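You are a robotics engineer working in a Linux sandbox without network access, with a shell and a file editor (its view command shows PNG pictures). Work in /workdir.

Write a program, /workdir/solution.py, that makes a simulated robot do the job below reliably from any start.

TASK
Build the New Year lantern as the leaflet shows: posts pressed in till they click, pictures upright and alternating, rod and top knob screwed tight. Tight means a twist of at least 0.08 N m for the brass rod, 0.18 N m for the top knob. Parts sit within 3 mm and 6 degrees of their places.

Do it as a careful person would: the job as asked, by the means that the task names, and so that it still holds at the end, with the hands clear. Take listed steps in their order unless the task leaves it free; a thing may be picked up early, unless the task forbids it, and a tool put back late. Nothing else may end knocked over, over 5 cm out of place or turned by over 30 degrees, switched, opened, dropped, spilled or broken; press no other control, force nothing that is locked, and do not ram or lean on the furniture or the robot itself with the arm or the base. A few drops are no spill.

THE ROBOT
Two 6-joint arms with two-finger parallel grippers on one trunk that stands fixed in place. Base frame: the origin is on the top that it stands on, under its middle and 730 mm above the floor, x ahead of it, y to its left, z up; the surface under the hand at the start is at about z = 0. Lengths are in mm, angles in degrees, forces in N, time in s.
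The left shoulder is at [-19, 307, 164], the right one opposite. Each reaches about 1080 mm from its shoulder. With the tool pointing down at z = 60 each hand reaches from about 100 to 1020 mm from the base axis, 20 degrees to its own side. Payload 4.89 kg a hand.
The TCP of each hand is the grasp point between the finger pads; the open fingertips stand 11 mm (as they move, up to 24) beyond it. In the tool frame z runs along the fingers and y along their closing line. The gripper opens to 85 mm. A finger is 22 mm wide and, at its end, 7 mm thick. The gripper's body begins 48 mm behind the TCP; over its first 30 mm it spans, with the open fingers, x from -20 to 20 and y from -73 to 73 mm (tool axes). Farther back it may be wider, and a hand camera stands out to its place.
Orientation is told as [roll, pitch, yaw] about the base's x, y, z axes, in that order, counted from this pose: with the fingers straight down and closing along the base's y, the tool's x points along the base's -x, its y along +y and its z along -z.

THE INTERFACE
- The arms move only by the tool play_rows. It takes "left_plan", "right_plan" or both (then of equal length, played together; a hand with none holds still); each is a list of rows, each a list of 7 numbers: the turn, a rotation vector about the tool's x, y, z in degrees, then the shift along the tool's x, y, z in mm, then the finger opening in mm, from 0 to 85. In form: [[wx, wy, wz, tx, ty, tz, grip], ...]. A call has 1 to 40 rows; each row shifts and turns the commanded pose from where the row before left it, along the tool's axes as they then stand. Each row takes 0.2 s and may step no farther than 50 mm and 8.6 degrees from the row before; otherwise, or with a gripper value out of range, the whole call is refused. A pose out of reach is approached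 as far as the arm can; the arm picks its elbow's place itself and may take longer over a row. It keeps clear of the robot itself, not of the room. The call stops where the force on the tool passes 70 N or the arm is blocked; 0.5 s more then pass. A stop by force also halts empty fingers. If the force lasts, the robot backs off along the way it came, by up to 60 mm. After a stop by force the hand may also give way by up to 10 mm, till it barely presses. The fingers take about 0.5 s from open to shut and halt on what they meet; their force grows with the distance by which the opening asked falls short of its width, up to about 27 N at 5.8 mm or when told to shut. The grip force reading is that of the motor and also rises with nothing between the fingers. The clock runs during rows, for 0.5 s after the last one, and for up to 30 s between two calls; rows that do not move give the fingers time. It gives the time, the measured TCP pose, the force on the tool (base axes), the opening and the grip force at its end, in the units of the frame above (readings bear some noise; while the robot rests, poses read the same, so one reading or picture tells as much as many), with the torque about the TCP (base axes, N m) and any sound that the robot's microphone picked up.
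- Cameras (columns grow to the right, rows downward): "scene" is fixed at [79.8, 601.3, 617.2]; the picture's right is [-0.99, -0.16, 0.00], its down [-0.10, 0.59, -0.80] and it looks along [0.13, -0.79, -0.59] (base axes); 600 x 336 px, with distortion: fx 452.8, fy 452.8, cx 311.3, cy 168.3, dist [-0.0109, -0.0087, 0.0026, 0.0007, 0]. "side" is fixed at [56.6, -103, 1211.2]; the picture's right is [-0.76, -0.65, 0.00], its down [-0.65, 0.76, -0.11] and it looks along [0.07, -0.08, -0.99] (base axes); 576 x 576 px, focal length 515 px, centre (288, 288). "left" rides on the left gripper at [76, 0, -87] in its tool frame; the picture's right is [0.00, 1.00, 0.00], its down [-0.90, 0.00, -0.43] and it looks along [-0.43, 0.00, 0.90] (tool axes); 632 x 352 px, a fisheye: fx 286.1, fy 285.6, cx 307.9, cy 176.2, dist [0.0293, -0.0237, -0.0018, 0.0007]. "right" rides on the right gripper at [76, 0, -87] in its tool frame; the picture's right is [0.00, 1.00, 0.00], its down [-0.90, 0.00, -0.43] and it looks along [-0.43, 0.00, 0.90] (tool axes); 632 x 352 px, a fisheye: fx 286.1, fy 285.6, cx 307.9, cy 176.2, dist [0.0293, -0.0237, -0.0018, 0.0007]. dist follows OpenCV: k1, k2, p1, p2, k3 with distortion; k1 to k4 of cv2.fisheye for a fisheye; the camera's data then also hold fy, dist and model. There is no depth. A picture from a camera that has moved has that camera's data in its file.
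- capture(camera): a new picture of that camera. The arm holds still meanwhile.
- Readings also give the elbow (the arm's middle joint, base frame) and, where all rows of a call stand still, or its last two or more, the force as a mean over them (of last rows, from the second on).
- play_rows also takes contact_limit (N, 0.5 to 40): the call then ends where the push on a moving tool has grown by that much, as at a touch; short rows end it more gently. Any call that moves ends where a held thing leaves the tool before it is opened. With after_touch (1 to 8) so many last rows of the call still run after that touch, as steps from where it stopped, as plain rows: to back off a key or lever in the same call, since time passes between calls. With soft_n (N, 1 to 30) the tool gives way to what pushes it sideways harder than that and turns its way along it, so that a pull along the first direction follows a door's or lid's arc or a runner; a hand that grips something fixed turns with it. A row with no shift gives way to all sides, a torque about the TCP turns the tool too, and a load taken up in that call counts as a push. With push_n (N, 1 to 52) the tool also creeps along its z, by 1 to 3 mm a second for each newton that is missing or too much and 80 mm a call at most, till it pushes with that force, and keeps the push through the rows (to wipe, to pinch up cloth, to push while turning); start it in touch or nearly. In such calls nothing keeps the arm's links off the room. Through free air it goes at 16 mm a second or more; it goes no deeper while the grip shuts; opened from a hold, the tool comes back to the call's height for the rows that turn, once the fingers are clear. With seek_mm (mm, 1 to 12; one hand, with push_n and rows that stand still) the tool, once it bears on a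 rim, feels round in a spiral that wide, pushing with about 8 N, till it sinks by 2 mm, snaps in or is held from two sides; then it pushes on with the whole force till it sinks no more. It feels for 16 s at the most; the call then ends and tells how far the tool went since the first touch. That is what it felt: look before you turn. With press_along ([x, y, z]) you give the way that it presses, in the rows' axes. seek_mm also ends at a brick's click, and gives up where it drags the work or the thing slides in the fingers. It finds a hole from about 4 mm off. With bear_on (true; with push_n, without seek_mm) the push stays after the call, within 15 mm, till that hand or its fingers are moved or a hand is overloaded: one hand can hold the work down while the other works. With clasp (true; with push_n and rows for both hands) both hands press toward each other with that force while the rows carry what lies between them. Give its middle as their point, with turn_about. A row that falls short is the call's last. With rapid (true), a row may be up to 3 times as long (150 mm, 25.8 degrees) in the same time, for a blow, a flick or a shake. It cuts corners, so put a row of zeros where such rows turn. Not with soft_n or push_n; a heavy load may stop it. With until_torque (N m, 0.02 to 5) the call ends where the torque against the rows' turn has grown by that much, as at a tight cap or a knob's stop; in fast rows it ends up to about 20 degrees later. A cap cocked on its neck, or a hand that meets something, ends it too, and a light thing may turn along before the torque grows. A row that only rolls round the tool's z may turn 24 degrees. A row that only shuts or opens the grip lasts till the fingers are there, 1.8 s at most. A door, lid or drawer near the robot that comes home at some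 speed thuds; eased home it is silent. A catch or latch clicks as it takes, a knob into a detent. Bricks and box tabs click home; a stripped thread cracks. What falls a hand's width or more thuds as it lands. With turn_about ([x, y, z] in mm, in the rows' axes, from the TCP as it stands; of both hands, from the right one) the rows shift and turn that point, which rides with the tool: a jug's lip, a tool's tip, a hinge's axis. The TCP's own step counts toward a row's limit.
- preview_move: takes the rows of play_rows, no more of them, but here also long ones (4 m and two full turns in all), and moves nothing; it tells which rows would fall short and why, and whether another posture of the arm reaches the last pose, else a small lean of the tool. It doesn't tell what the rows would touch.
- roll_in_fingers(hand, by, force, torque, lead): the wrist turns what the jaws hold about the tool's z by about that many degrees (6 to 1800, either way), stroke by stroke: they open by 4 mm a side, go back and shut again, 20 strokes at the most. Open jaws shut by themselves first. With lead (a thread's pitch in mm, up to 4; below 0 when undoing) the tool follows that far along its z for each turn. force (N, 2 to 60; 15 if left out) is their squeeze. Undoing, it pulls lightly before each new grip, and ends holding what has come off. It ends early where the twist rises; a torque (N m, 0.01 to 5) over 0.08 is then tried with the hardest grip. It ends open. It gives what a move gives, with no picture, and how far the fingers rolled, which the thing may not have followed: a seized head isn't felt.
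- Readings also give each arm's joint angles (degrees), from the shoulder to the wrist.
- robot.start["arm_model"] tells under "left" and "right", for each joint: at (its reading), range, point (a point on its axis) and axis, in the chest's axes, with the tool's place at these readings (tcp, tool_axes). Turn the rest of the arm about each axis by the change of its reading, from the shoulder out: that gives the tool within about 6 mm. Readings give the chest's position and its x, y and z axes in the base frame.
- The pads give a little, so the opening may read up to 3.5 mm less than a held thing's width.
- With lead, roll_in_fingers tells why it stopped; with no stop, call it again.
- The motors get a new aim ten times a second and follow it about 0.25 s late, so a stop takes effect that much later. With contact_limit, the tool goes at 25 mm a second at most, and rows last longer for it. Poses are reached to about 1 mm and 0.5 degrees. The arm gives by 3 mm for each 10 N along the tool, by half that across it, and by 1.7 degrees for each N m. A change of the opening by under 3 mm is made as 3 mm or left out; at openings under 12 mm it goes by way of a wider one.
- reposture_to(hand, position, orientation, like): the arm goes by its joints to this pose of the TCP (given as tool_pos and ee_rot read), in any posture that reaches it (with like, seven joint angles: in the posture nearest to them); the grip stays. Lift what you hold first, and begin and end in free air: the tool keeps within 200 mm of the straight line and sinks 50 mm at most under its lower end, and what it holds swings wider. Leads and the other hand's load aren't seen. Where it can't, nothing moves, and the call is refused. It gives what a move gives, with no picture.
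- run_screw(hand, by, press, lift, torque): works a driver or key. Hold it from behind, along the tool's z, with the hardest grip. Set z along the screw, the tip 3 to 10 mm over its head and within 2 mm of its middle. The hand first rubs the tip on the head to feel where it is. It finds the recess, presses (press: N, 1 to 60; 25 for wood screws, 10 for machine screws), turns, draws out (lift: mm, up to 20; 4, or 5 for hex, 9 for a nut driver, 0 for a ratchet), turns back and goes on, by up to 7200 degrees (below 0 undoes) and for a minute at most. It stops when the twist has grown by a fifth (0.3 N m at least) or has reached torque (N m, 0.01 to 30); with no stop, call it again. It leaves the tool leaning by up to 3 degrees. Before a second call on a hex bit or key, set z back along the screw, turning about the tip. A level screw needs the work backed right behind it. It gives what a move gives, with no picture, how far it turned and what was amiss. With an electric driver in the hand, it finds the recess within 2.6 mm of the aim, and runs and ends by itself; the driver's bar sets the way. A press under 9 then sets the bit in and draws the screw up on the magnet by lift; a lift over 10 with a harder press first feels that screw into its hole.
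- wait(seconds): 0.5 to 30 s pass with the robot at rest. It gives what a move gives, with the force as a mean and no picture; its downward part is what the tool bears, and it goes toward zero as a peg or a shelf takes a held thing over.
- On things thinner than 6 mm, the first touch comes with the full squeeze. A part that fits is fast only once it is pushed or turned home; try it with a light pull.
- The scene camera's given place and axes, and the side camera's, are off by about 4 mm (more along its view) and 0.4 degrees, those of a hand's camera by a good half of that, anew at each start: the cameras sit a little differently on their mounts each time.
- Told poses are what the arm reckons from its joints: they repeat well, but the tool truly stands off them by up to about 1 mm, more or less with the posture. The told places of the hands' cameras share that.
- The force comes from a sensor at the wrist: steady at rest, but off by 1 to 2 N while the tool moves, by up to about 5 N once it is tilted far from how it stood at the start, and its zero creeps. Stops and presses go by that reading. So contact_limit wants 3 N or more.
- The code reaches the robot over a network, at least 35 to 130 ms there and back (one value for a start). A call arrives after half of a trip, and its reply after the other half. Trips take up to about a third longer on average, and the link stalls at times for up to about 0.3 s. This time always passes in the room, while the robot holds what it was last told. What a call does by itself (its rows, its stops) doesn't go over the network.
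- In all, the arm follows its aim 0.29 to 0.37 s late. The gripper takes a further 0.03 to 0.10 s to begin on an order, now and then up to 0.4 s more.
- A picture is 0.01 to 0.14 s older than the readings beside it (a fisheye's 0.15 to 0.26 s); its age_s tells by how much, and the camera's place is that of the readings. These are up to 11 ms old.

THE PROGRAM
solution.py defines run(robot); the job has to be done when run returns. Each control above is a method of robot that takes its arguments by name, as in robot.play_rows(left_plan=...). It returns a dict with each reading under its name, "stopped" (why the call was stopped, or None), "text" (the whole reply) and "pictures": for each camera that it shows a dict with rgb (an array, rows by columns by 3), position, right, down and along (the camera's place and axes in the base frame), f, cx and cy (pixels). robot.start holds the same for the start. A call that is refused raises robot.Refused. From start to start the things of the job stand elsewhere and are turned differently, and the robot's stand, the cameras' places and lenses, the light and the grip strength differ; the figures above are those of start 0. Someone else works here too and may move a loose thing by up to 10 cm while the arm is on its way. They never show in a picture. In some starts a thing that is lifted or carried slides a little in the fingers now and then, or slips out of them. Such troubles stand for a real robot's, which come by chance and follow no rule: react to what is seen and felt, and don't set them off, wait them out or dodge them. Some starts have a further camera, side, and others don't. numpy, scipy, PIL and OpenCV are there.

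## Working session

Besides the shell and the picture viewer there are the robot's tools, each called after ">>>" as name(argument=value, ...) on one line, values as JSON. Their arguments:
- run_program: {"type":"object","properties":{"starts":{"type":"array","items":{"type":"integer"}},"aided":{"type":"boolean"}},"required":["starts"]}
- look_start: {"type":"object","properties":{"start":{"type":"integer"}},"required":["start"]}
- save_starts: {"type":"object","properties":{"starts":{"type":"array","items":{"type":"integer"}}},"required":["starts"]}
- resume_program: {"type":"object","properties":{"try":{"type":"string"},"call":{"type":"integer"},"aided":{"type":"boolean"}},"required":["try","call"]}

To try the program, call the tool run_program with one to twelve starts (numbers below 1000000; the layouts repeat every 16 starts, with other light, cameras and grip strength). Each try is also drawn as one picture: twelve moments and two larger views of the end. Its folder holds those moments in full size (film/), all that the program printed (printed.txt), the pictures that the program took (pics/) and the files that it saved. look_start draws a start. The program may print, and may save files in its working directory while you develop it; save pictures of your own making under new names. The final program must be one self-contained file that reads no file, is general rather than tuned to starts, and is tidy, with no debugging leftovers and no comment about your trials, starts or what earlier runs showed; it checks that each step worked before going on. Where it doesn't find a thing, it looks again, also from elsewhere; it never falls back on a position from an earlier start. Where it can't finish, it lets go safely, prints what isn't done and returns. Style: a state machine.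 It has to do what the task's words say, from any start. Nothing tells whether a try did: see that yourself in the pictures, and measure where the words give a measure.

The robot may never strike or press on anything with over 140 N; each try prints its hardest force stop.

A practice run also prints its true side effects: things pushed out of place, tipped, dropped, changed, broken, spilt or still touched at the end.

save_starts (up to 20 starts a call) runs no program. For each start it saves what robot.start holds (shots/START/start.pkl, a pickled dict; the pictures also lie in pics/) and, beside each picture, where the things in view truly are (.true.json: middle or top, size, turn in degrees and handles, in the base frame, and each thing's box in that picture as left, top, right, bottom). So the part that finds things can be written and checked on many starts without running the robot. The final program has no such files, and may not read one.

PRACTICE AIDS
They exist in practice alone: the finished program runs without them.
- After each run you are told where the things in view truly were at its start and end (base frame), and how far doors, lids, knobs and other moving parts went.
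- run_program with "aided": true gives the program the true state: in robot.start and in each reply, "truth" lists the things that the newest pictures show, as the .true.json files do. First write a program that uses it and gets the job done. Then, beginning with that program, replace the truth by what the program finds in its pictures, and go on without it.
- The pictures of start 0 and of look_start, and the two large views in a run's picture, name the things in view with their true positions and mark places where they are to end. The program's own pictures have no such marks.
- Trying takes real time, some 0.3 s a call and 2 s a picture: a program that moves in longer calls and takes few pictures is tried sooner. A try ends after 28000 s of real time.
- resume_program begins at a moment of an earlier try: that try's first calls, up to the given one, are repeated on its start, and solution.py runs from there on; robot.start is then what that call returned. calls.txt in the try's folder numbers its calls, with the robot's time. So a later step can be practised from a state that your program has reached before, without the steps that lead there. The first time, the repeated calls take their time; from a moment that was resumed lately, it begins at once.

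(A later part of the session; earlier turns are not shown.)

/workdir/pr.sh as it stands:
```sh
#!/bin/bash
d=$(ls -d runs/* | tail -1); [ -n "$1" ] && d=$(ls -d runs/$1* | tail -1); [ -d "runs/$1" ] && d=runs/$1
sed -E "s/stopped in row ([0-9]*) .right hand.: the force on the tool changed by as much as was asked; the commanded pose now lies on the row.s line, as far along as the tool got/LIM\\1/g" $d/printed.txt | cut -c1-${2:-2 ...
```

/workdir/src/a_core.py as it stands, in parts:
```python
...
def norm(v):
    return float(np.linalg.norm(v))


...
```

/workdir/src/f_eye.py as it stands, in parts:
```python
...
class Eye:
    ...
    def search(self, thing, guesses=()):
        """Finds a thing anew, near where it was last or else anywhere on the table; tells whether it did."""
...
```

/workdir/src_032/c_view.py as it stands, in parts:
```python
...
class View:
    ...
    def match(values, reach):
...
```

```bash
cd /workdir && cat > tmp/stats.py <<'E'
import re,glob,sys,collections,numpy as np
S=collections.defaultdict(list)
for f in sum([glob.glob(f'/workdir/runs/{r}*/printed.txt') for r in sys.argv[1:]],[]):
    state=''
    for l in open(f):
        m=re.match(r'\[\d+ \d+s\] (\w+) cpu',l)
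        if m: state=m[1]
        m=re.search(r'see (.*?) (ok|NO) q ([\d.]+) tone (\S+) moved \[(.*?)\] (\S+)(?: err \[(.*?)\] yaw (\S+))?',l)
        if m:
            e=np.array(m[7].split(),float) if m[7] else None
            S[m[1],state if state in('bring','check') else 'fetch'].append((float(m[3]),None if m[4]=='None' else float(m[4]),e,m[2]))
for k in sorted(S):
    v=S[k]; good=[x for x in v if x[2] is None or np.linalg.norm(x[2])<7 or k[0]=='post']
    q=np.array([x[0] for x in good]); t=np.array([x[1] for x in good if x[1] is not None]); e=np.array([x[2] for x in good if x[2] is not None and np.linalg.norm(x[2])<7])
    if len(q): print(f'{k[0]:13}{k[1]:6} n {len(v):3} q',np.percentile(q,[0,5,50]).round(2),'tone',np.percentile(t,[0,5,50]).round(2) if len(t) else '', 'xy',np.percentile(np.hypot(e[:,0],e[:,1]),[50,90,100]).round(1) if len(e) else '', 'NO',sum(x[3]=='NO' for x in good))
E
python tmp/stats.py 033 034;  f() { ./pr.sh 034_start$1 170 | sed -n $2p | grep -v -E "\] (fit|bring|check|resume|recover|next_step|fetch) cpu"| grep -v "stop: .*LIM"; echo; }; f 6 258,285; f 6 338,378; f 6 432,447
```

```text
bamboo pane  bring  n 108 q [0.44 0.5  0.97] tone [0.15 0.19 0.42] xy [0.8 4.9 6.2] NO 35
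bamboo pane  check  n  25 q [0.82 0.84 0.96] tone [0.84 0.85 0.98] xy [0.6 0.9 1.9] NO 0
bamboo pane  fetch  n  45 q [0.62 0.68 0.84] tone [0.21 0.45 0.91] xy [1.  3.1 5.1] NO 1
base         bring  n 195 q [0.22 0.62 0.75] tone [0.9  0.9  0.91] xy [0.7 1.4 4.7] NO 1
base         check  n 208 q [0.3  0.57 0.73] tone [0.84 0.89 0.94] xy [0.7 1.3 4.3] NO 1
base         fetch  n  36 q [0.33 0.42 0.56] tone [0.67 0.7  0.9 ] xy [1.5 3.6 5.1] NO 0
blossom pane bring  n  54 q [0.78 0.82 0.99] tone [0.72 0.87 1.  ] xy [0.7 1.2 2. ] NO 0
blossom pane check  n  30 q [0.83 0.91 0.98] tone [0.74 0.84 0.95] xy [0.5 1.  1.2] NO 0
blossom pane fetch  n  36 q [0.12 0.51 0.78] tone [0.49 0.72 0.75] xy [0.8 3.3 6.4] NO 1
crown        bring  n  19 q [0.35 0.6  0.7 ] tone [0.81 0.81 0.88] xy [0.6 1.2 4. ] NO 0
crown        check  n  10 q [0.83 0.83 0.84] tone [0.86 0.87 0.94] xy [0.5 1.4 1.6] NO 0
crown        fetch  n  11 q [0.73 0.74 0.85] tone [0.69 0.7  0.77] xy [0.6 1.1 2.3] NO 0
jade ring    bring  n  16 q [0.64 0.66 0.78] tone [0.73 0.74 0.91] xy [0.6 1.3 1.5] NO 0
jade ring    check  n   8 q [0.93 0.93 0.95] tone [0.84 0.85 0.88] xy [0.7 1.2 1.6] NO 0
jade ring    fetch  n   9 q [0.76 0.77 0.82] tone [0.66 0.78 0.99] xy [0.6 0.8 0.9] NO 0
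light ring   bring  n  58 q [0.27 0.28 0.64] tone [0.39 0.42 0.64] xy [1.5 2.2 2.3] NO 26
light ring   check  n  13 q [0.78 0.78 0.84] tone [0.61 0.68 0.77] xy [1.1 1.6 1.8] NO 0
light ring   fetch  n  17 q [0.78 0.8  0.87] tone [0.67 0.7  0.78] xy [0.7 1.3 1.8] NO 0
post         bring  n 126 q [0.43 0.54 0.67] tone [0.62 0.76 0.89] xy [0.9 2.2 4.3] NO 0
post         check  n  66 q [0.44 0.51 0.69] tone [0.66 0.89 0.96] xy [0.8 1.2 5.7] NO 0
post         fetch  n  77 q [0.2  0.33 0.55] tone [0.31 0.58 0.79] xy [1.  2.5 5.5] NO 3
rack         bring  n   2 q [0.66 0.66 0.71] tone [0.91 0.91 0.91] xy  NO 0
rack         check  n   2 q [0.73 0.73 0.74] tone  xy  NO 0
rack         fetch  n 105 q [0.41 0.46 0.72] tone [0.63 0.7  0.93] xy  NO 1
rod          bring  n  56 q [0.64 0.68 0.8 ] tone [0.61 0.68 0.82] xy [0.6 1.1 5.6] NO 0
rod          check  n  19 q [0.59 0.64 0.8 ] tone [0.39 0.45 0.66] xy [0.5 1.4 5.3] NO 1
rod          fetch  n  26 q [0.45 0.46 0.69] tone [0.84 0.85 0.88] xy [0.6 1.3 3.5] NO 0
roof         bring  n  15 q [0.89 0.9  0.91] tone [0.69 0.69 0.75] xy [0.5 1.  1.2] NO 0
roof         check  n   8 q [0.85 0.86 0.91] tone [0.77 0.78 0.83] xy [0.6 0.8 0.8] NO 0
roof         fetch  n  10 q [0.88 0.89 0.92] tone [0.76 0.76 0.82] xy [0.5 1.  1.2] NO 0
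shade tube   bring  n  39 q [0.45 0.64 0.82] tone [0.66 0.67 0.82] xy [0.7 1.3 1.7] NO 0
shade tube   check  n  14 q [0.75 0.76 0.84] tone [0.54 0.55 0.77] xy [1.  1.6 2.1] NO 0
shade tube   fetch  n  17 q [0.64 0.65 0.75] tone [0.57 0.71 0.93] xy [0.9 1.2 2.4] NO 0
stand        bring  n   4 q [0.56 0.56 0.6 ] tone  xy  NO 0
stand        check  n   1 q [0.47 0.47 0.47] tone  xy  NO 0
stand        fetch  n  89 q [0.42 0.46 0.56] tone  xy  NO 1
top knob     bring  n  35 q [0.58 0.6  0.7 ] tone [0.81 0.84 0.88] xy  NO 0
top knob     check  n  17 q [0.42 0.44 0.64] tone [0.92 0.93 0.98] xy  NO 0
top knob     fetch  n  18 q [0.46 0.48 0.62] tone [0.89 0.92 1.  ] xy  NO 0
[283 867s]   SABOTAGE row 1 of 36
Trouble: the blossom pane slipped out of the fingers.
[284 870s] search cpu 98
[290 880s]   cand blossom pane 1.71 q 0.90 tone 0.85 at [223.8 -37.1  63. ] z [0. 0. 1.] err [-0.2 -0.1 -6. ] yaw -1 tilt 0.0/0
[290 880s]   cand blossom pane 1.48 q 0.91 tone 0.83 at [223.7 -37.   55.5] z [ 0.  0. -1.] err [ -0.3  -0.  -13.5] yaw -1 tilt 179.9/0
[290 880s]   cand blossom pane 1.48 q 0.91 tone 0.83 at [223.7 -37.1  55.5] z [-0. -0.  1.] err [ -0.3  -0.1 -13.5] yaw -1 tilt 0.1/0
[296 892s]   cand blossom pane 1.72 q 0.90 tone 0.82 at [224.1 -36.4  69.8] z [-0. -0.  1.] err [0.1 0.6 0.8] yaw 0 tilt 0.5/0
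[296 892s]   cand blossom pane 1.72 q 0.90 tone 0.82 at [224.1 -36.5  69.8] z [ 0.  0. -1.] err [0.1 0.5 0.8] yaw 0 tilt 179.5/0
[296 892s]   cand blossom pane 1.44 q 0.55 tone 0.8 at [223.2 -34.2  63. ] z [0. 0. 1.] err [-0.8  2.8 -6. ] yaw 4 tilt 0.0/0
[296 892s]   move blossom pane [224.5 -36.1   6.8] z [-3. -0. -9.] to [ 434.1 -490.1   22.4] z [-3. -0. -9.] merit 1.26 w 4
[298 896s]   see blossom pane ok q 0.94 tone 0.75 moved [ 0.5 -0.2 -0.1] -0.4 err [0.3 0.  0.7] yaw 0 tilt 0.9/0
[301 903s]   grasp blossom pane gap 4.1 F [ 0.1 -0.3  0. ] off [ 0.1 -0.2 -0.1]
[305 915s]   see blossom pane ok q 1.00 tone 1.0 moved [-0.3  0.  -1.6] -0.1 err [ 0.1 -0.1 -0.8] yaw 1 tilt 0.2/0
[305 915s]   see blossom pane ok q 0.99 tone 1.0 moved [-0.7  0.1 -0. ] -0.0 err [-0.2 -0.1  0.8] yaw 1 tilt 0.3/0
[305 915s]   see base ok q 0.79 tone None moved [-0.  -0.4  0. ] -0.1 err [-0.9  1.1 -0.5] yaw -0 tilt 0.0/0
[309 928s]   lower [-0.   0.   0.4] F [ 0.1 -0.2 -0.9]
[312 931s]   see base ok q 0.74 tone None moved [ 0.2 -0.2  0. ] -0.1 err [-0.7  0.8 -0.5] yaw -0 tilt 0.0/0
[312 931s]   see blossom pane ok q 1.00 tone 0.96 moved [-0.  -0.   1.3] -0.0 err [-0.2  0.1  1. ] yaw -0 tilt 0.2/0
[312 931s]   check blossom pane True 1.3

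[366 1060s]   SABOTAGE row 6 of 19
Trouble: the bamboo pane slipped out of the fingers.
[367 1063s] search cpu 105
[373 1078s]   cand bamboo pane 1.48 q 0.86 tone 0.44 at [ 229.4 -180.7   67.4] z [ 0. -0. -1.] err [ 3.4  0.3 -1.6] yaw -1 tilt 178.7/0
[373 1078s]   cand bamboo pane 1.46 q 0.85 tone 0.44 at [ 229.4 -180.7   67.6] z [-0.  0.  1.] err [ 3.4  0.3 -1.4] yaw -1 tilt 1.3/0
[373 1078s]   cand bamboo pane 1.45 q 0.80 tone 0.52 at [ 228.3 -181.4   63. ] z [0. 0. 1.] err [ 2.3 -0.4 -6. ] yaw -2 tilt 0.0/0
[379 1090s]   cand bamboo pane 1.62 q 0.74 tone 0.76 at [ 225.3 -181.5   63. ] z [0. 0. 1.] err [-0.7 -0.5 -6. ] yaw 2 tilt 0.0/0
[379 1090s]   cand bamboo pane 1.51 q 0.71 tone 0.69 at [ 225.  -182.2   54.8] z [0. 0. 1.] err [ -1.   -1.2 -14.2] yaw 3 tilt 0.6/0
[379 1090s]   cand bamboo pane 1.47 q 0.61 tone 0.61 at [ 223.7 -175.3  116.7] z [ 0.1 -0.1 -1. ] err [-2.3  5.7 47.7] yaw -0 tilt 173.7/0
[379 1090s]   move bamboo pane [ 225.3 -181.5    0. ] z [ 3.  0. -9.] to [ 380.8 -462.9   22.4] z [-2.  3. -9.] merit 1.27 w 4
[381 1095s]   see bamboo pane ok q 0.95 tone 0.79 moved [ 0.5 -1.1  0. ] -2.7 err [-0.2 -1.6 -6. ] yaw -1 tilt 0.0/0
[384 1103s]   grasp bamboo pane gap 4.1 F [-0.6 -0.5  0.2] off [ 0.1 -0.   0.2]
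[389 1120s]   see bamboo pane NO q 0.80 tone 0.39 moved [-0.  -0.1  0.4] 0.1 err [-1.   0.5 -5.8] yaw -0 tilt 0.2/0
[389 1120s]   see bamboo pane ok q 0.80 tone 0.41 moved [-0.  -0.2  0. ] 0.1 err [-1.   0.4 -6.2] yaw -0 tilt 0.2/0
[389 1120s]   see base ok q 0.75 tone None moved [-0.   0.3  0. ] -0.1 err [-0.4  1.2 -0.5] yaw -0 tilt 0.0/0
[391 1130s]   lower [0.3 0.1 1.5] F [ 0.   0.4 -1.1]
[394 1133s]   see base ok q 0.70 tone None moved [-0.4 -0.2  0. ] -0.1 err [-0.7  1.1 -0.5] yaw -0 tilt 0.0/0
[394 1133s]   see bamboo pane ok q 0.96 tone 1.0 moved [-0.   0.   5.8] -0.0 err [-1.   1.6  5.5] yaw -0 tilt 0.2/0
[394 1133s]   check bamboo pane True 5.8
[394 1133s]   move bamboo pane [ 224.6 -217.7    6. ] z [-3. -0. -9.] to [ 485.1 -457.7   22.4] z [ 2.  3. -9.] merit 1.23 w 4
[396 1136s]   see rack ok q 0.72 tone None moved [-0.5 -0.1  0. ] -0.4 
[396 1136s]   see bamboo pane ok q 0.75 tone 0.61 moved [0.1 0.1 0. ] 0.0 err [-1.3  0.3 -0. ] yaw 1 tilt 0.1/0
[399 1144s]   grasp bamboo pane gap 4.1 F [-0.3  0.1 -0.8] off [-0.1  0.   0.5]
[404 1158s]   see bamboo pane NO q 0.99 tone 0.35 moved [-0.3 -0.5  2.4] -0.0 err [-0.   0.6  2.4] yaw -0 tilt 0.3/0
[404 1158s]   see bamboo pane NO q 0.99 tone 0.36 moved [-0.3 -0.7  0. ] 0.0 err [-0.1  0.4 -0. ] yaw -0 tilt 0.3/0
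Trouble: the bamboo pane is not seen in the fingers.

[435 1221s]   move roof [ 427.4 -676.8    0. ] z [  0.   0. -10.] to [ 431.5 -430.6  126. ] z [  0.   0. -10.] merit 1.30 w 33
[437 1230s]   see roof NO q 0.17 tone 0.56 moved [-11.5  13.5   0. ] 3.1 err [  1.9 -40.3   0. ] yaw 1 tilt 0.0/0
Trouble: the roof is not where it was.
[437 1230s] search cpu 112
[443 1241s]   cand roof 1.19 q 0.28 tone 0.77 at [ 414.4 -645.8   28. ] z [0. 0. 1.] err [  0.4 -22.8  -0. ] yaw 0 tilt 0.0/0
[443 1241s]   cand roof 1.13 q 0.22 tone 0.75 at [ 385.6 -640.8   28. ] z [0. 0. 1.] err [-28.4 -17.8   0. ] yaw 0 tilt 0.0/0
[443 1241s]   cand roof 0.98 q 0.16 tone 0.58 at [ 386.7 -669.4   28. ] z [0. 0. 1.] err [-27.3 -46.4   0. ] yaw 15 tilt 0.0/0
[449 1253s]   cand roof 1.11 q 0.19 tone 0.77 at [ 415.  -654.1   28. ] z [0. 0. 1.] err [  1.  -31.1  -0. ] yaw 0 tilt 0.0/0
[449 1253s]   cand roof 1.11 q 0.18 tone 0.78 at [ 415.  -653.1   28. ] z [0. 0. 1.] err [  1.  -30.1  -0. ] yaw 1 tilt 0.0/0
[449 1253s]   cand roof 1.09 q 0.19 tone 0.69 at [ 383.9 -657.4   28. ] z [0. 0. 1.] err [-30.1 -34.4   0. ] yaw 17 tilt 0.0/0
[455 1265s]   cand roof 1.15 q 0.24 tone 0.76 at [ 414.6 -647.1   28. ] z [0. 0. 1.] err [  0.6 -24.1   0. ] yaw 1 tilt 0.0/0
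[455 1265s]   cand roof 1.04 q 0.19 tone 0.63 at [ 381.5 -657.8   28. ] z [0. 0. 1.] err [-32.5 -34.8  -0. ] yaw 15 tilt 0.0/0
[455 1265s]   cand roof 1.03 q 0.21 tone 0.6 at [ 369.2 -651.4   28. ] z [0. 0. 1.] err [-44.8 -28.4  -0. ] yaw 1 tilt 0.0/0
[465 1284s]   cand roof 1.85 q 0.84 tone 0.86 at [ 413.2 -622.9   28. ] z [0. 0. 1.] err [-0.8  0.1 -0. ] yaw 0 tilt 0.0/0
```

```bash
cd /workdir && sed -n 95,300p src/b_world.py
```

```text
        return gaps

    def room_holding(self, thing, seat, opening):
        """The same while the hand holds a thing, if any, at this seat in the tool frame."""
        if thing is None:
            return self.room(opening)
        group, into_hand = self.group(thing), seat @ thing.pose.inverse()
        load = np.vstack([(into_hand @ member.pose)(member.kind.skin) for member in group])
        return self.room(opening, np.c_[load, np.ones(len(load))], group)


# ---------------------------------------------------------------- moving the arms

ROW_MM, ROW_DEG = 45.0, 8.0
TRAVEL_ROOM = vec(22, 11, 4)


def eased(count):
    """Shares from 0 to 1 whose first and last steps are shorter than those in between."""
    steps = np.minimum(1.0, np.minimum(np.arange(count) + 1, count - np.arange(count)) / 3)
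    return np.cumsum(steps) / steps.sum()


def joint_steps(a, b, mm, degrees):
    """How many even steps keep the tool's steps from joints a to b within these sizes."""
    poses = [tool_at(a + (b - a) * s) for s in np.linspace(0, 1, 9)]
    gaps = np.array([p.gap_to(n) for p, n in zip(poses, poses[1:])]).max(0) * 8
    return max(1, math.ceil(max(gaps[0] / mm, gaps[1] / degrees)))


def rising(q, by, along=UP):
    """Joint waypoints that take the tool straight on by so much."""
    return [joints_for(tool_at(q) + step * along) for step in np.linspace(0, by, math.ceil(by / 70) + 1)[1:]]


def find_route(start, goal, room, tries=400):
    """Joint waypoints from start to goal that leave room, or None. Less room will do near the two ends."""
    ends = [(tool_at(q).p, room(q) - 1) for q in (start, goal)]
    draw = np.random.default_rng(1)

    def free(q, growth):
        place = tool_at(q).p
        need = np.min([TRAVEL_ROOM] + [gaps + growth * max(0, norm(place - p) - 25) for p, gaps in ends], 0)
        return np.all(room(q) >= need)

    def clear(a, b, growth):
        shares = np.linspace(0, 1, joint_steps(a, b, 16, 4) + 1)[1:]
        return all(free(a + (b - a) * s, growth) for s in draw.permutation(shares))

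    tall = lambda q: vec(q[0], -5, 0, 80, 75, 90, q[6])
    level = ends[1][0][2] - ends[0][0][2]
    options = [[]] + [rising(start, by + max(level, 0)) + rising(goal, by + max(-level, 0))[::-1]
                      for by in (0, 40, 90, 150, 220, 300)]
    options += [rising(start, out) + [tall(start), tall(goal)] + rising(goal, back)[::-1]
                for out, back in itertools.product((150, 60, 0), repeat=2)]
    for growth in (vec(0.12, 0, 0), 0.0):
        for via in options:
            if all(q is not None for q in via):
                legs = [(a, b) for a, b in zip([start] + via, via + [goal]) if np.abs(a - b).max() > 0.02]
                if all(clear(a, b, growth) for a, b in legs):
                    return [b for _, b in legs]
    return explore(start, goal, functools.partial(clear, growth=0.0), draw, tries)


def explore(start, goal, clear, draw, tries):
    """Grows a tree of short clear legs from both ends till they meet, then cuts the corners."""
    trees = [[[start]], [[goal]]]
    nearest = lambda tree, q: min(tree, key=lambda path: norm(path[-1] - q))
    for attempt in range(tries):
        mine, other = trees[attempt % 2], trees[1 - attempt % 2]
        aim = draw.uniform(JOINT_LOW, JOINT_HIGH) * 0.6 + 0.4 * (start + goal) / 2
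        path = nearest(mine, aim)
        q = path[-1] + unit(aim - path[-1]) * draw.uniform(8, 40)
        if joints_for(tool_at(q)) is None or norm(joints_for(tool_at(q)) - q) > 1 or not clear(path[-1], q):
            continue
        mine.append(path + [q])
        if clear(q, nearest(other, q)[-1]):
            whole = (mine[-1] + nearest(other, q)[::-1])[::1 - 2 * (attempt % 2)]
            kept = [0]
            while kept[-1] < len(whole) - 1:
                kept.append(next(k for k in range(len(whole) - 1, kept[-1], -1)
                                 if k == kept[-1] + 1 or clear(whole[kept[-1]], whole[k])))
            return [whole[k] for k in kept[1:]]
    return None


def read_tool(reply, hand):
    axes = Rotation.from_euler("xyz", reply[hand + "_ee_rot"], degrees=True).as_matrix()
    return Pose(reply[hand + "_tool_pos"], axes @ TOOL_DOWN)


def mirrored(pose):
    return Pose(MIRROR @ pose.p, MIRROR @ pose.R @ MIRROR)


def left_arm_balls(q):
    points, tool = chain(q)
    return np.vstack([PEDESTAL, arm_balls(points), placed(tool, hand_balls(85)[::2])]) * (1, -1, 1, 1)


class Arm:
    """Drives the right arm along paths that are checked against the world."""

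    def __init__(self, robot, world):
        self.robot, self.world = robot, world
        self.reply = robot.start
        self.aim = self.tool
        self.opening = min(self.gap, 85.0)
        self.held, self.grip, self.least_gap = None, None, 0.0
        self.snapped = False

    @property
    def tool(self):
        return read_tool(self.reply, "right")

    pose = tool

    @property
    def joints(self):
        return vec(self.reply["right_joint angles"])

    @property
    def gap(self):
        return float(self.reply["right_finger_gap"])

    @property
    def force(self):
        return vec(self.reply["right_contact_force"])

    def room(self):
        return self.world.room_holding(self.held, self.held and self.held.seat, max(self.opening, self.gap))

    def reposture(self, hand, q):
        """Moves either arm by its joints, through free air."""
        tool = mirrored(tool_at(q)) if hand == "left" else tool_at(q)
        angles = Rotation.from_matrix(tool.R @ TOOL_DOWN).as_euler("xyz", degrees=True)
        self.reply = self.robot.reposture_to(hand=hand, position=tool.p.tolist(), orientation=angles.tolist(),
                                             like=q.tolist())
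        self.aim = self.tool if hand == "right" else self.aim

    def rows_through(self, poses):
        rows, last = [], self.aim
        for pose in poses:
            step = last.inverse() @ pose
            rows.append([*map(float, rotvec_of(step.R)), *map(float, step.p), float(self.opening)])
            last = pose
        return rows

    def play(self, poses, **options):
        """Plays rows through these poses; tells whether the tool got to the last one."""
        for first in range(0, len(poses), 40):
            part = poses[first:first + 40]
            self.reply = self.robot.play_rows(right_plan=self.rows_through(part), **options)
            self.snapped |= "heard: snap" in self.reply["text"]
            note("play", self)
            if self.held and self.gap < self.least_gap:
                thing, self.held, self.aim = self.held, None, self.tool
                thing.put(thing.pose - thing.points[:, 2].min() * UP)
                raise Missing(thing, "slipped out of the fingers")
            off, twisted = self.tool.gap_to(part[-1])
            arrived = not self.reply["stopped"] and off < 2.5 + 0.02 * self.aim.gap_to(part[-1])[0] and twisted < 2
            self.aim = part[-1].towards(self.tool, 0.3) if arrived and "push_n" not in options else self.tool
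            if not arrived:
                return False
        return True

    def line(self, goal, mm=ROW_MM, degrees=ROW_DEG, **options):
        off, twisted = self.aim.gap_to(goal)
        count = max(1, math.ceil(max(off / mm, twisted / degrees)))
        return self.play([self.aim.towards(goal, s) for s in eased(count + 2 * (count > 1))], **options)

    def shift(self, by, mm=ROW_MM, **options):
        return self.line(self.aim + by, mm, **options)

    def ease(self, goal):
        """Goes to a near pose slowly, and no farther than to a touch."""
        if not self.line(goal, 5, 2, contact_limit=7):
            raise Trouble("something is in the way")

    def settle(self, goal, within=0.4):
        """Goes to a near pose, and again till the reading agrees with it sideways."""
        self.ease(goal)
        for attempt in range(3):
            if norm((self.tool.p - goal.p)[:2]) < within * (1 + attempt / 2):
                return
            self.play([goal + 1.5 * UP, goal])

    def set_fingers(self, opening):
        self.opening = float(np.clip(opening, 0, 85))
        self.play([self.aim] * 2)

    def follow(self, waypoints):
        poses = []
        for a, b in zip([self.joints] + waypoints, waypoints):
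            count = joint_steps(a, b, ROW_MM - 4, ROW_DEG - 0.6)
            poses += [tool_at(a + (b - a) * s) for s in eased(count + 2 * (count > 1))]
        return self.play(poses)

    def travel(self, goal):
        q = joints_for(goal)
        waypoints = None if q is None else find_route(self.joints, q, self.room())
        if waypoints is None:
            raise Trouble("no clear way for the arm")
        if not self.follow(waypoints):
            raise Trouble("the arm did not get through")
```

```bash
cd /workdir; wc -l src/*.py; cat src/a_core.py src/b_world.py
```

```text
   212 src/a_core.py
   300 src/b_world.py
   273 src/c_view.py
   191 src/d_parts.py
   153 src/e_find.py
   277 src/f_eye.py
   291 src/g_plan.py
   175 src/h_hand.py
   545 src/k_job.py
  2417 total
"""Builds the New Year lantern with the right arm, guided by its hand camera.

Lengths are in mm, angles in degrees, forces in N; places are in the robot's base frame.
"""
import collections
import functools
import heapq
import itertools
import math

import cv2
import numpy as np
from scipy import ndimage
from scipy.spatial.transform import Rotation

# ---------------------------------------------------------------- small geometry

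UP = np.array([0.0, 0.0, 1.0])
TOOL_DOWN = np.diag([-1.0, 1.0, -1.0])
MIRROR = np.diag([1.0, -1.0, 1.0])


def vec(*values):
    return np.hstack(values).astype(float)


def norm(v):
    return float(np.linalg.norm(v))


def unit(v):
    return v / (np.linalg.norm(v, axis=-1, keepdims=True) + 1e-12)


def wrap(angle, period=360.0):
    return (angle + period / 2) % period - period / 2


def heading(angle):
    return vec(math.cos(math.radians(angle)), math.sin(math.radians(angle)), 0)


def bearing(v):
    return math.degrees(math.atan2(v[1], v[0]))


def turn(rotvec):
    return Rotation.from_rotvec(rotvec, degrees=True).as_matrix()


def rotvec_of(matrix):
    return Rotation.from_matrix(matrix).as_rotvec(degrees=True)


def yawed(angle):
    return turn(UP * angle)


def tool_axes(yaw, lean=0.0):
    """Tool axes: the camera sits on the side opposite to yaw; a positive lean lowers it, a negative one raises it."""
    return yawed(yaw) @ turn([0, -lean, 0]) @ TOOL_DOWN


class Pose:
    """A rigid placement: position p and axes R."""

    def __init__(self, p=(0, 0, 0), R=np.eye(3)):
        self.p, self.R = np.array(p, float), np.array(R, float)

    def __matmul__(self, other):
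        return Pose(self.p + self.R @ other.p, self.R @ other.R)

    def __call__(self, points):
        return np.asarray(points, float) @ self.R.T + self.p

    def __add__(self, shift):
        return Pose(self.p + shift, self.R)

    def __sub__(self, shift):
        return Pose(self.p - shift, self.R)

    def inverse(self):
        return Pose(-self.R.T @ self.p, self.R.T)

    def towards(self, other, share):
        return Pose(self.p + share * (other.p - self.p), self.R @ turn(share * rotvec_of(self.R.T @ other.R)))

    def gap_to(self, other):
        return norm(other.p - self.p), norm(rotvec_of(self.R.T @ other.R))

    @property
    def yaw(self):
        return bearing(self.R[:, 0])

    @property
    def tilt(self):
        return math.degrees(math.acos(np.clip(self.R[2, 2], -1, 1)))


def flat(xy, yaw=0.0, z=0.0):
    return Pose(vec(xy[:2], z), yawed(yaw))


class Trouble(Exception):
    """A step did not work; the state machine decides whether to try again."""


class Missing(Trouble):
    """A thing is not where it was thought to be, and has to be searched for."""

    def __init__(self, thing, how="is not where it was"):
        super().__init__(f"the {thing.kind.name} {how}")
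        self.thing = thing


# ---------------------------------------------------------------- the arm's shape

ARM_BASE = vec(60, -420, 164)
SHOULDER_OUT, FOREARM_IN, WRIST_OUT = 138.0, 131.0, 127.0
UPPER_ARM, FOREARM, WRIST_LINK, HAND = 425.0, 392.0, 100.0, 242.0
SIDE_OFFSET = SHOULDER_OUT - FOREARM_IN + WRIST_OUT
JOINT_LOW = vec(-165, -90, 0, 8, -60, 28, -171)
JOINT_HIGH = vec(165, 100, 0, 156, 265, 143, 171)
SHOULDER_RADIUS = 84.0
SHOULDER_SWEEP = SHOULDER_OUT + SHOULDER_RADIUS


def chain(q):
    """Shoulder, elbow (both ends) and wrist points of the right arm, and its tool pose."""
    swing, lift, _, bend, nod, sway, roll = np.radians(q)
    ahead = vec(math.cos(swing), math.sin(swing), 0)
    left = vec(-ahead[1], ahead[0], 0)
    along = lambda angle: math.sin(angle) * ahead + math.cos(angle) * UP
    shoulder = ARM_BASE + SHOULDER_OUT * left
    elbow = shoulder + UPPER_ARM * along(lift)
    inner_elbow = elbow - FOREARM_IN * left
    wrist1 = inner_elbow + FOREARM * along(lift + bend)
    wrist2 = wrist1 + WRIST_OUT * left
    link = along(lift + bend - nod + math.pi / 2)
    wrist3 = wrist2 + WRIST_LINK * link
    z = left * math.cos(sway) - along(lift + bend - nod) * math.sin(sway)
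    x = -link * math.cos(roll) - np.cross(z, link) * math.sin(roll)
    tool = Pose(wrist3 + HAND * z, np.stack([x, np.cross(z, x), z], 1))
    return (shoulder, elbow, inner_elbow, wrist1, wrist2, wrist3), tool


def tool_at(q):
    return chain(q)[1]


def joints_for(tool):
    """The right arm's joint angles, elbow up and facing its work, or None where it can't reach."""
    z = tool.R[:, 2]
    wrist = tool.p - HAND * z - ARM_BASE
    out = math.hypot(wrist[0], wrist[1])
    if out < SIDE_OFFSET + 15:
        return None
    swing = bearing(wrist) - math.degrees(math.asin(SIDE_OFFSET / out))
    ahead, left = heading(swing), heading(swing + 90)
    link = unit(np.cross(z, left))
    reach, rise = (wrist - WRIST_LINK * link) @ ahead, (wrist - WRIST_LINK * link)[2]
    cosine = (reach ** 2 + rise ** 2 - UPPER_ARM ** 2 - FOREARM ** 2) / (2 * UPPER_ARM * FOREARM)
    if abs(cosine) > 1:
        return None
    bend = math.acos(cosine)
    lift = math.atan2(reach, rise) - math.atan2(FOREARM * math.sin(bend), UPPER_ARM + FOREARM * cosine)
    nod = lift + bend - math.atan2(-link[2], link @ ahead)
    sway = math.acos(np.clip(z @ left, -1, 1))
    roll = math.atan2(tool.R[:, 0] @ np.cross(link, z), -tool.R[:, 0] @ link)
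    q = vec(wrap(swing), np.degrees([lift, 0, bend, nod, sway, roll]))
    return q if np.all(q >= JOINT_LOW) and np.all(q <= JOINT_HIGH) else None


def fingertip(opening):
    """How far the fingertips stand beyond the TCP."""
    return 11 + 57 * (math.sqrt(1 - ((opening / 2 - 5) / 57) ** 2) - 0.753)


def beads(a, b, radius, count):
    return np.c_[np.linspace(a, b, count), np.linspace(*np.broadcast_to(radius, 2), count)]


HAND_BODY = np.array([[0, -10, -68, 20], [0, 10, -68, 20], [0, -24, -88, 20], [0, 24, -88, 20], [0, 0, -120, 42],
                      [82, 0, -101, 24], [55, 0, -115, 13], [-44, -7, -96, 16], [-44, 7, -96, 16],
                      [-44, 0, -111, 21], [0, 0, -160, 48], [0, 0, -195, 52]], float)


def hand_balls(opening):
    """Balls (x, y, z, radius) that cover the gripper and its camera, in the tool frame."""
    tip, half = fingertip(opening), opening / 2
    parts = [HAND_BODY]
    for side, edge in itertools.product((-1, 1), (-1, 1)):
        crank = vec(6 * edge, side * (56 + opening / 7), -62 - opening * 0.29)
        parts.append(beads((5 * edge, side * (half + 6), tip - 6), (5 * edge, side * (half + 6), tip - 33), 6, 4))
        parts.append(beads((11 * edge, side * (half + 7), tip - 45), (11 * edge, side * 13, -80), 8, 4))
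        parts.append(beads((6 * edge, side * (half + 24), tip - 47), crank, 9, 4))
    return np.vstack(parts)


def arm_balls(points):
    shoulder, elbow, inner_elbow, wrist1, wrist2, wrist3 = points
    return np.vstack([beads(ARM_BASE, shoulder, SHOULDER_RADIUS, 5), beads(shoulder, elbow, SHOULDER_RADIUS, 9)[1:],
                      beads(inner_elbow, wrist1, (78, 62), 8), beads(wrist1, wrist2, 62, 4)[1:],
                      beads(wrist2, wrist3, 62, 3)[1:]])


def placed(pose, balls):
    return np.c_[pose(balls[:, :3]), balls[:, 3]]


def ball_gap(a, b):
    return float((np.linalg.norm(a[:, None, :3] - b[None, :, :3], axis=2) - a[:, 3:] - b[:, 3]).min())


# ---------------------------------------------------------------- what is in the way

def solid(xy, top, radius=0.0, half=(0.0, 0.0), yaw=0.0, bottom=-50.0):
    """An upright solid whose footprint is a box with rounded corners."""
    return np.array([[xy[0], xy[1], *heading(yaw)[:2], half[0], half[1], radius, bottom, top]], float)


def solid_gaps(balls, solids):
    """Distance from each ball to each solid."""
    dx, dy = balls[:, :1] - solids[:, 0], balls[:, 1:2] - solids[:, 1]
    u = np.abs(dx * solids[:, 2] + dy * solids[:, 3]) - solids[:, 4]
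    v = np.abs(dy * solids[:, 2] - dx * solids[:, 3]) - solids[:, 5]
    side = np.hypot(np.maximum(u, 0), np.maximum(v, 0)) + np.minimum(np.maximum(u, v), 0) - solids[:, 6]
    height = np.maximum(solids[:, 7] - balls[:, 2:3], balls[:, 2:3] - solids[:, 8])
    outside = np.hypot(np.maximum(side, 0), np.maximum(height, 0))
    return outside + np.minimum(np.maximum(side, height), 0) - balls[:, 3:]


def cover(points, eye, solids, grown):
    """For each point, the share of its way to the eye that lies behind solids."""
    cos, sin, radius = solids[:, 2], solids[:, 3], solids[:, 6] + grown
    x, y, way = points[:, :1] - solids[:, 0], points[:, 1:2] - solids[:, 1], (eye - points + 1e-7).T[:, :, None]
    square, lead = way[0] ** 2 + way[1] ** 2, x * way[0] + y * way[1]
    root = lead ** 2 - square * (x ** 2 + y ** 2 - (np.hypot(solids[:, 4], solids[:, 5]) + radius) ** 2)
    enter, leave = ((-lead + sign * np.sqrt(np.maximum(root, 0))) / square for sign in (-1, 1))
    for at, by, half in ((x * cos + y * sin, way[0] * cos + way[1] * sin, solids[:, 4] + radius),
                         (y * cos - x * sin, way[1] * cos - way[0] * sin, solids[:, 5] + radius),
                         (points[:, 2:] - solids[:, 7:].mean(1), way[2], np.ptp(solids[:, 7:], axis=1) / 2 + grown)):
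        enter = np.maximum(enter, -at / by - half / np.abs(by))
        leave = np.minimum(leave, -at / by + half / np.abs(by))
    return np.where((leave > np.maximum(enter, 0)) & (enter < 1), leave, 0).max(1, initial=0)


def hidden(points, eye, solids, grown=-0.15):
    return cover(points, eye, solids, grown) > 0


MAST = np.vstack([beads((0, 0, 30), (0, 0, 60), 62, 2), beads((-80, 0, 90), (50, 0, 90), 45, 4),
                  beads((0, 0, 100), (-190, 0, 1100), 45, 22)])
PEDESTAL = beads(ARM_BASE - 150 * UP, ARM_BASE, SHOULDER_RADIUS, 4)
WRIST_GUARD = np.array([[0, 0, -242, 77], [0, 0, -190, 75], [0, 0, -140, 57], [82, 0, -101, 28]], float)
NO_BALLS, NO_SOLIDS = np.zeros((0, 4)), np.zeros((0, 9))
WALL = solid((1260, 0), 2000, half=(500, 3000))
SHOULDER_SPARE = 10.0  # the shoulder keeps to its circle, so it needs this much less room than the links
UNSEEN_TABLE = solid((400, -400), 280, half=(600, 1200))


class World:
    """The job's things, whatever else stands on the table, and the robot's parts that keep still."""

    def __init__(self):
        self.things = []
        self.clutter = UNSEEN_TABLE
        self.fixed = MAST

    def group(self, thing):
        """A thing and all that it holds."""
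        return [thing] + [rider for other in self.things if other.holder is thing for rider in self.group(other)]

    def known(self, ignore=()):
        return np.vstack([NO_SOLIDS] + [thing.solids() for thing in self.things if thing.pose and thing not in ignore])

    def solids(self, ignore=()):
        return np.vstack([WALL, self.clutter, self.known(ignore)])

    def swing_range(self, swing, ignore=()):
        """How far the shoulder can swing to either side of this angle before it comes near a thing."""
        angles = np.arange(JOINT_LOW[0], JOINT_HIGH[0] + 1)
        balls = np.array([vec(ARM_BASE + SHOULDER_OUT * heading(angle + 90), SHOULDER_RADIUS) for angle in angles])
        gaps = solid_gaps(balls, self.known(ignore)).min(1, initial=100) + SHOULDER_SPARE
        barred = angles[gaps < min(TRAVEL_ROOM[1], np.interp(swing, angles, gaps) - 1.5)]
        return barred[barred < swing].max(initial=-180), barred[barred > swing].min(initial=180)

    def room(self, opening, load=NO_BALLS, ignore=()):
        """A function of the joint angles that gives three gaps: the hand's, the arm's, and the robot's to itself."""
        hand, solids = hand_balls(opening), self.solids(ignore)
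        body = hand[:len(HAND_BODY)]
        guard = np.vstack([WRIST_GUARD, body[:-2], hand[len(HAND_BODY)::3], load])
        carried = np.vstack([hand, load])

        def gaps(q):
            if q is None:
                return np.full(3, -math.inf)
            points, tool = chain(q)
            arm, front, low = arm_balls(points), placed(tool, guard), placed(tool, body)
            near = solids[solid_gaps(vec(tool((0, 0, -60)), 290)[None], solids)[0] < 0]
            ahead = placed(tool, carried)
            return vec(solid_gaps(ahead, near).min(initial=60), (solid_gaps(arm, solids).min(1) + SHOULDER_SPARE * (np.arange(len(arm)) < 6)).min(),
                       min(ball_gap(np.vstack([arm, front]), self.fixed) + 5,
                           ball_gap(front, np.vstack([PEDESTAL, arm[:13]])) + 2,
                           (arm[:, 2] - arm[:, 3]).min(), (low[:, 2] - low[:, 3]).min(),
                           8 * (ahead[:, 2] - ahead[:, 3]).min() + 20))

        return gaps

    def room_holding(self, thing, seat, opening):
        """The same while the hand holds a thing, if any, at this seat in the tool frame."""
        if thing is None:
            return self.room(opening)
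        group, into_hand = self.group(thing), seat @ thing.pose.inverse()
        load = np.vstack([(into_hand @ member.pose)(member.kind.skin) for member in group])
        return self.room(opening, np.c_[load, np.ones(len(load))], group)


# ---------------------------------------------------------------- moving the arms

ROW_MM, ROW_DEG = 45.0, 8.0
TRAVEL_ROOM = vec(22, 11, 4)


def eased(count):
    """Shares from 0 to 1 whose first and last steps are shorter than those in between."""
    steps = np.minimum(1.0, np.minimum(np.arange(count) + 1, count - np.arange(count)) / 3)
    return np.cumsum(steps) / steps.sum()


def joint_steps(a, b, mm, degrees):
    """How many even steps keep the tool's steps from joints a to b within these sizes."""
    poses = [tool_at(a + (b - a) * s) for s in np.linspace(0, 1, 9)]
    gaps = np.array([p.gap_to(n) for p, n in zip(poses, poses[1:])]).max(0) * 8
    return max(1, math.ceil(max(gaps[0] / mm, gaps[1] / degrees)))


def rising(q, by, along=UP):
    """Joint waypoints that take the tool straight on by so much."""
    return [joints_for(tool_at(q) + step * along) for step in np.linspace(0, by, math.ceil(by / 70) + 1)[1:]]


def find_route(start, goal, room, tries=400):
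    """Joint waypoints from start to goal that leave room, or None. Less room will do near the two ends."""
    ends = [(tool_at(q).p, room(q) - 1) for q in (start, goal)]
    draw = np.random.default_rng(1)

    def free(q, growth):
        place = tool_at(q).p
        need = np.min([TRAVEL_ROOM] + [gaps + growth * max(0, norm(place - p) - 25) for p, gaps in ends], 0)
        return np.all(room(q) >= need)

    def clear(a, b, growth):
        shares = np.linspace(0, 1, joint_steps(a, b, 16, 4) + 1)[1:]
        return all(free(a + (b - a) * s, growth) for s in draw.permutation(shares))

    tall = lambda q: vec(q[0], -5, 0, 80, 75, 90, q[6])
    level = ends[1][0][2] - ends[0][0][2]
    options = [[]] + [rising(start, by + max(level, 0)) + rising(goal, by + max(-level, 0))[::-1]
                      for by in (0, 40, 90, 150, 220, 300)]
    options += [rising(start, out) + [tall(start), tall(goal)] + rising(goal, back)[::-1]
                for out, back in itertools.product((150, 60, 0), repeat=2)]
    for growth in (vec(0.12, 0, 0), 0.0):
        for via in options:
            if all(q is not None for q in via):
                legs = [(a, b) for a, b in zip([start] + via, via + [goal]) if np.abs(a - b).max() > 0.02]
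                if all(clear(a, b, growth) for a, b in legs):
                    return [b for _, b in legs]
    return explore(start, goal, functools.partial(clear, growth=0.0), draw, tries)


def explore(start, goal, clear, draw, tries):
    """Grows a tree of short clear legs from both ends till they meet, then cuts the corners."""
    trees = [[[start]], [[goal]]]
    nearest = lambda tree, q: min(tree, key=lambda path: norm(path[-1] - q))
    for attempt in range(tries):
        mine, other = trees[attempt % 2], trees[1 - attempt % 2]
        aim = draw.uniform(JOINT_LOW, JOINT_HIGH) * 0.6 + 0.4 * (start + goal) / 2
        path = nearest(mine, aim)
        q = path[-1] + unit(aim - path[-1]) * draw.uniform(8, 40)
        if joints_for(tool_at(q)) is None or norm(joints_for(tool_at(q)) - q) > 1 or not clear(path[-1], q):
            continue
        mine.append(path + [q])
        if clear(q, nearest(other, q)[-1]):
            whole = (mine[-1] + nearest(other, q)[::-1])[::1 - 2 * (attempt % 2)]
            kept = [0]
            while kept[-1] < len(whole) - 1:
                kept.append(next(k for k in range(len(whole) - 1, kept[-1], -1)
                                 if k == kept[-1] + 1 or clear(whole[kept[-1]], whole[k])))
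            return [whole[k] for k in kept[1:]]
    return None


def read_tool(reply, hand):
    axes = Rotation.from_euler("xyz", reply[hand + "_ee_rot"], degrees=True).as_matrix()
    return Pose(reply[hand + "_tool_pos"], axes @ TOOL_DOWN)


def mirrored(pose):
    return Pose(MIRROR @ pose.p, MIRROR @ pose.R @ MIRROR)


def left_arm_balls(q):
    points, tool = chain(q)
    return np.vstack([PEDESTAL, arm_balls(points), placed(tool, hand_balls(85)[::2])]) * (1, -1, 1, 1)


class Arm:
    """Drives the right arm along paths that are checked against the world."""

    def __init__(self, robot, world):
        self.robot, self.world = robot, world
        self.reply = robot.start
        self.aim = self.tool
        self.opening = min(self.gap, 85.0)
        self.held, self.grip, self.least_gap = None, None, 0.0
        self.snapped = False

    @property
    def tool(self):
        return read_tool(self.reply, "right")

    pose = tool

    @property
    def joints(self):
        return vec(self.reply["right_joint angles"])

    @property
    def gap(self):
        return float(self.reply["right_finger_gap"])

    @property
    def force(self):
        return vec(self.reply["right_contact_force"])

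    def room(self):
        return self.world.room_holding(self.held, self.held and self.held.seat, max(self.opening, self.gap))

    def reposture(self, hand, q):
        """Moves either arm by its joints, through free air."""
        tool = mirrored(tool_at(q)) if hand == "left" else tool_at(q)
        angles = Rotation.from_matrix(tool.R @ TOOL_DOWN).as_euler("xyz", degrees=True)
        self.reply = self.robot.reposture_to(hand=hand, position=tool.p.tolist(), orientation=angles.tolist(),
                                             like=q.tolist())
        self.aim = self.tool if hand == "right" else self.aim

    def rows_through(self, poses):
        rows, last = [], self.aim
        for pose in poses:
            step = last.inverse() @ pose
            rows.append([*map(float, rotvec_of(step.R)), *map(float, step.p), float(self.opening)])
            last = pose
        return rows

    def play(self, poses, **options):
        """Plays rows through these poses; tells whether the tool got to the last one."""
        for first in range(0, len(poses), 40):
            part = poses[first:first + 40]
            self.reply = self.robot.play_rows(right_plan=self.rows_through(part), **options)
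            self.snapped |= "heard: snap" in self.reply["text"]
            note("play", self)
            if self.held and self.gap < self.least_gap:
                thing, self.held, self.aim = self.held, None, self.tool
                thing.put(thing.pose - thing.points[:, 2].min() * UP)
                raise Missing(thing, "slipped out of the fingers")
            off, twisted = self.tool.gap_to(part[-1])
            arrived = not self.reply["stopped"] and off < 2.5 + 0.02 * self.aim.gap_to(part[-1])[0] and twisted < 2
            self.aim = part[-1].towards(self.tool, 0.3) if arrived and "push_n" not in options else self.tool
            if not arrived:
                return False
        return True

    def line(self, goal, mm=ROW_MM, degrees=ROW_DEG, **options):
        off, twisted = self.aim.gap_to(goal)
        count = max(1, math.ceil(max(off / mm, twisted / degrees)))
        return self.play([self.aim.towards(goal, s) for s in eased(count + 2 * (count > 1))], **options)

    def shift(self, by, mm=ROW_MM, **options):
        return self.line(self.aim + by, mm, **options)

    def ease(self, goal):
        """Goes to a near pose slowly, and no farther than to a touch."""
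        if not self.line(goal, 5, 2, contact_limit=7):
            raise Trouble("something is in the way")

    def settle(self, goal, within=0.4):
        """Goes to a near pose, and again till the reading agrees with it sideways."""
        self.ease(goal)
        for attempt in range(3):
            if norm((self.tool.p - goal.p)[:2]) < within * (1 + attempt / 2):
                return
            self.play([goal + 1.5 * UP, goal])

    def set_fingers(self, opening):
        self.opening = float(np.clip(opening, 0, 85))
        self.play([self.aim] * 2)

    def follow(self, waypoints):
        poses = []
        for a, b in zip([self.joints] + waypoints, waypoints):
            count = joint_steps(a, b, ROW_MM - 4, ROW_DEG - 0.6)
            poses += [tool_at(a + (b - a) * s) for s in eased(count + 2 * (count > 1))]
        return self.play(poses)

    def travel(self, goal):
        q = joints_for(goal)
        waypoints = None if q is None else find_route(self.joints, q, self.room())
        if waypoints is None:
            raise Trouble("no clear way for the arm")
        if not self.follow(waypoints):
            raise Trouble("the arm did not get through")
```

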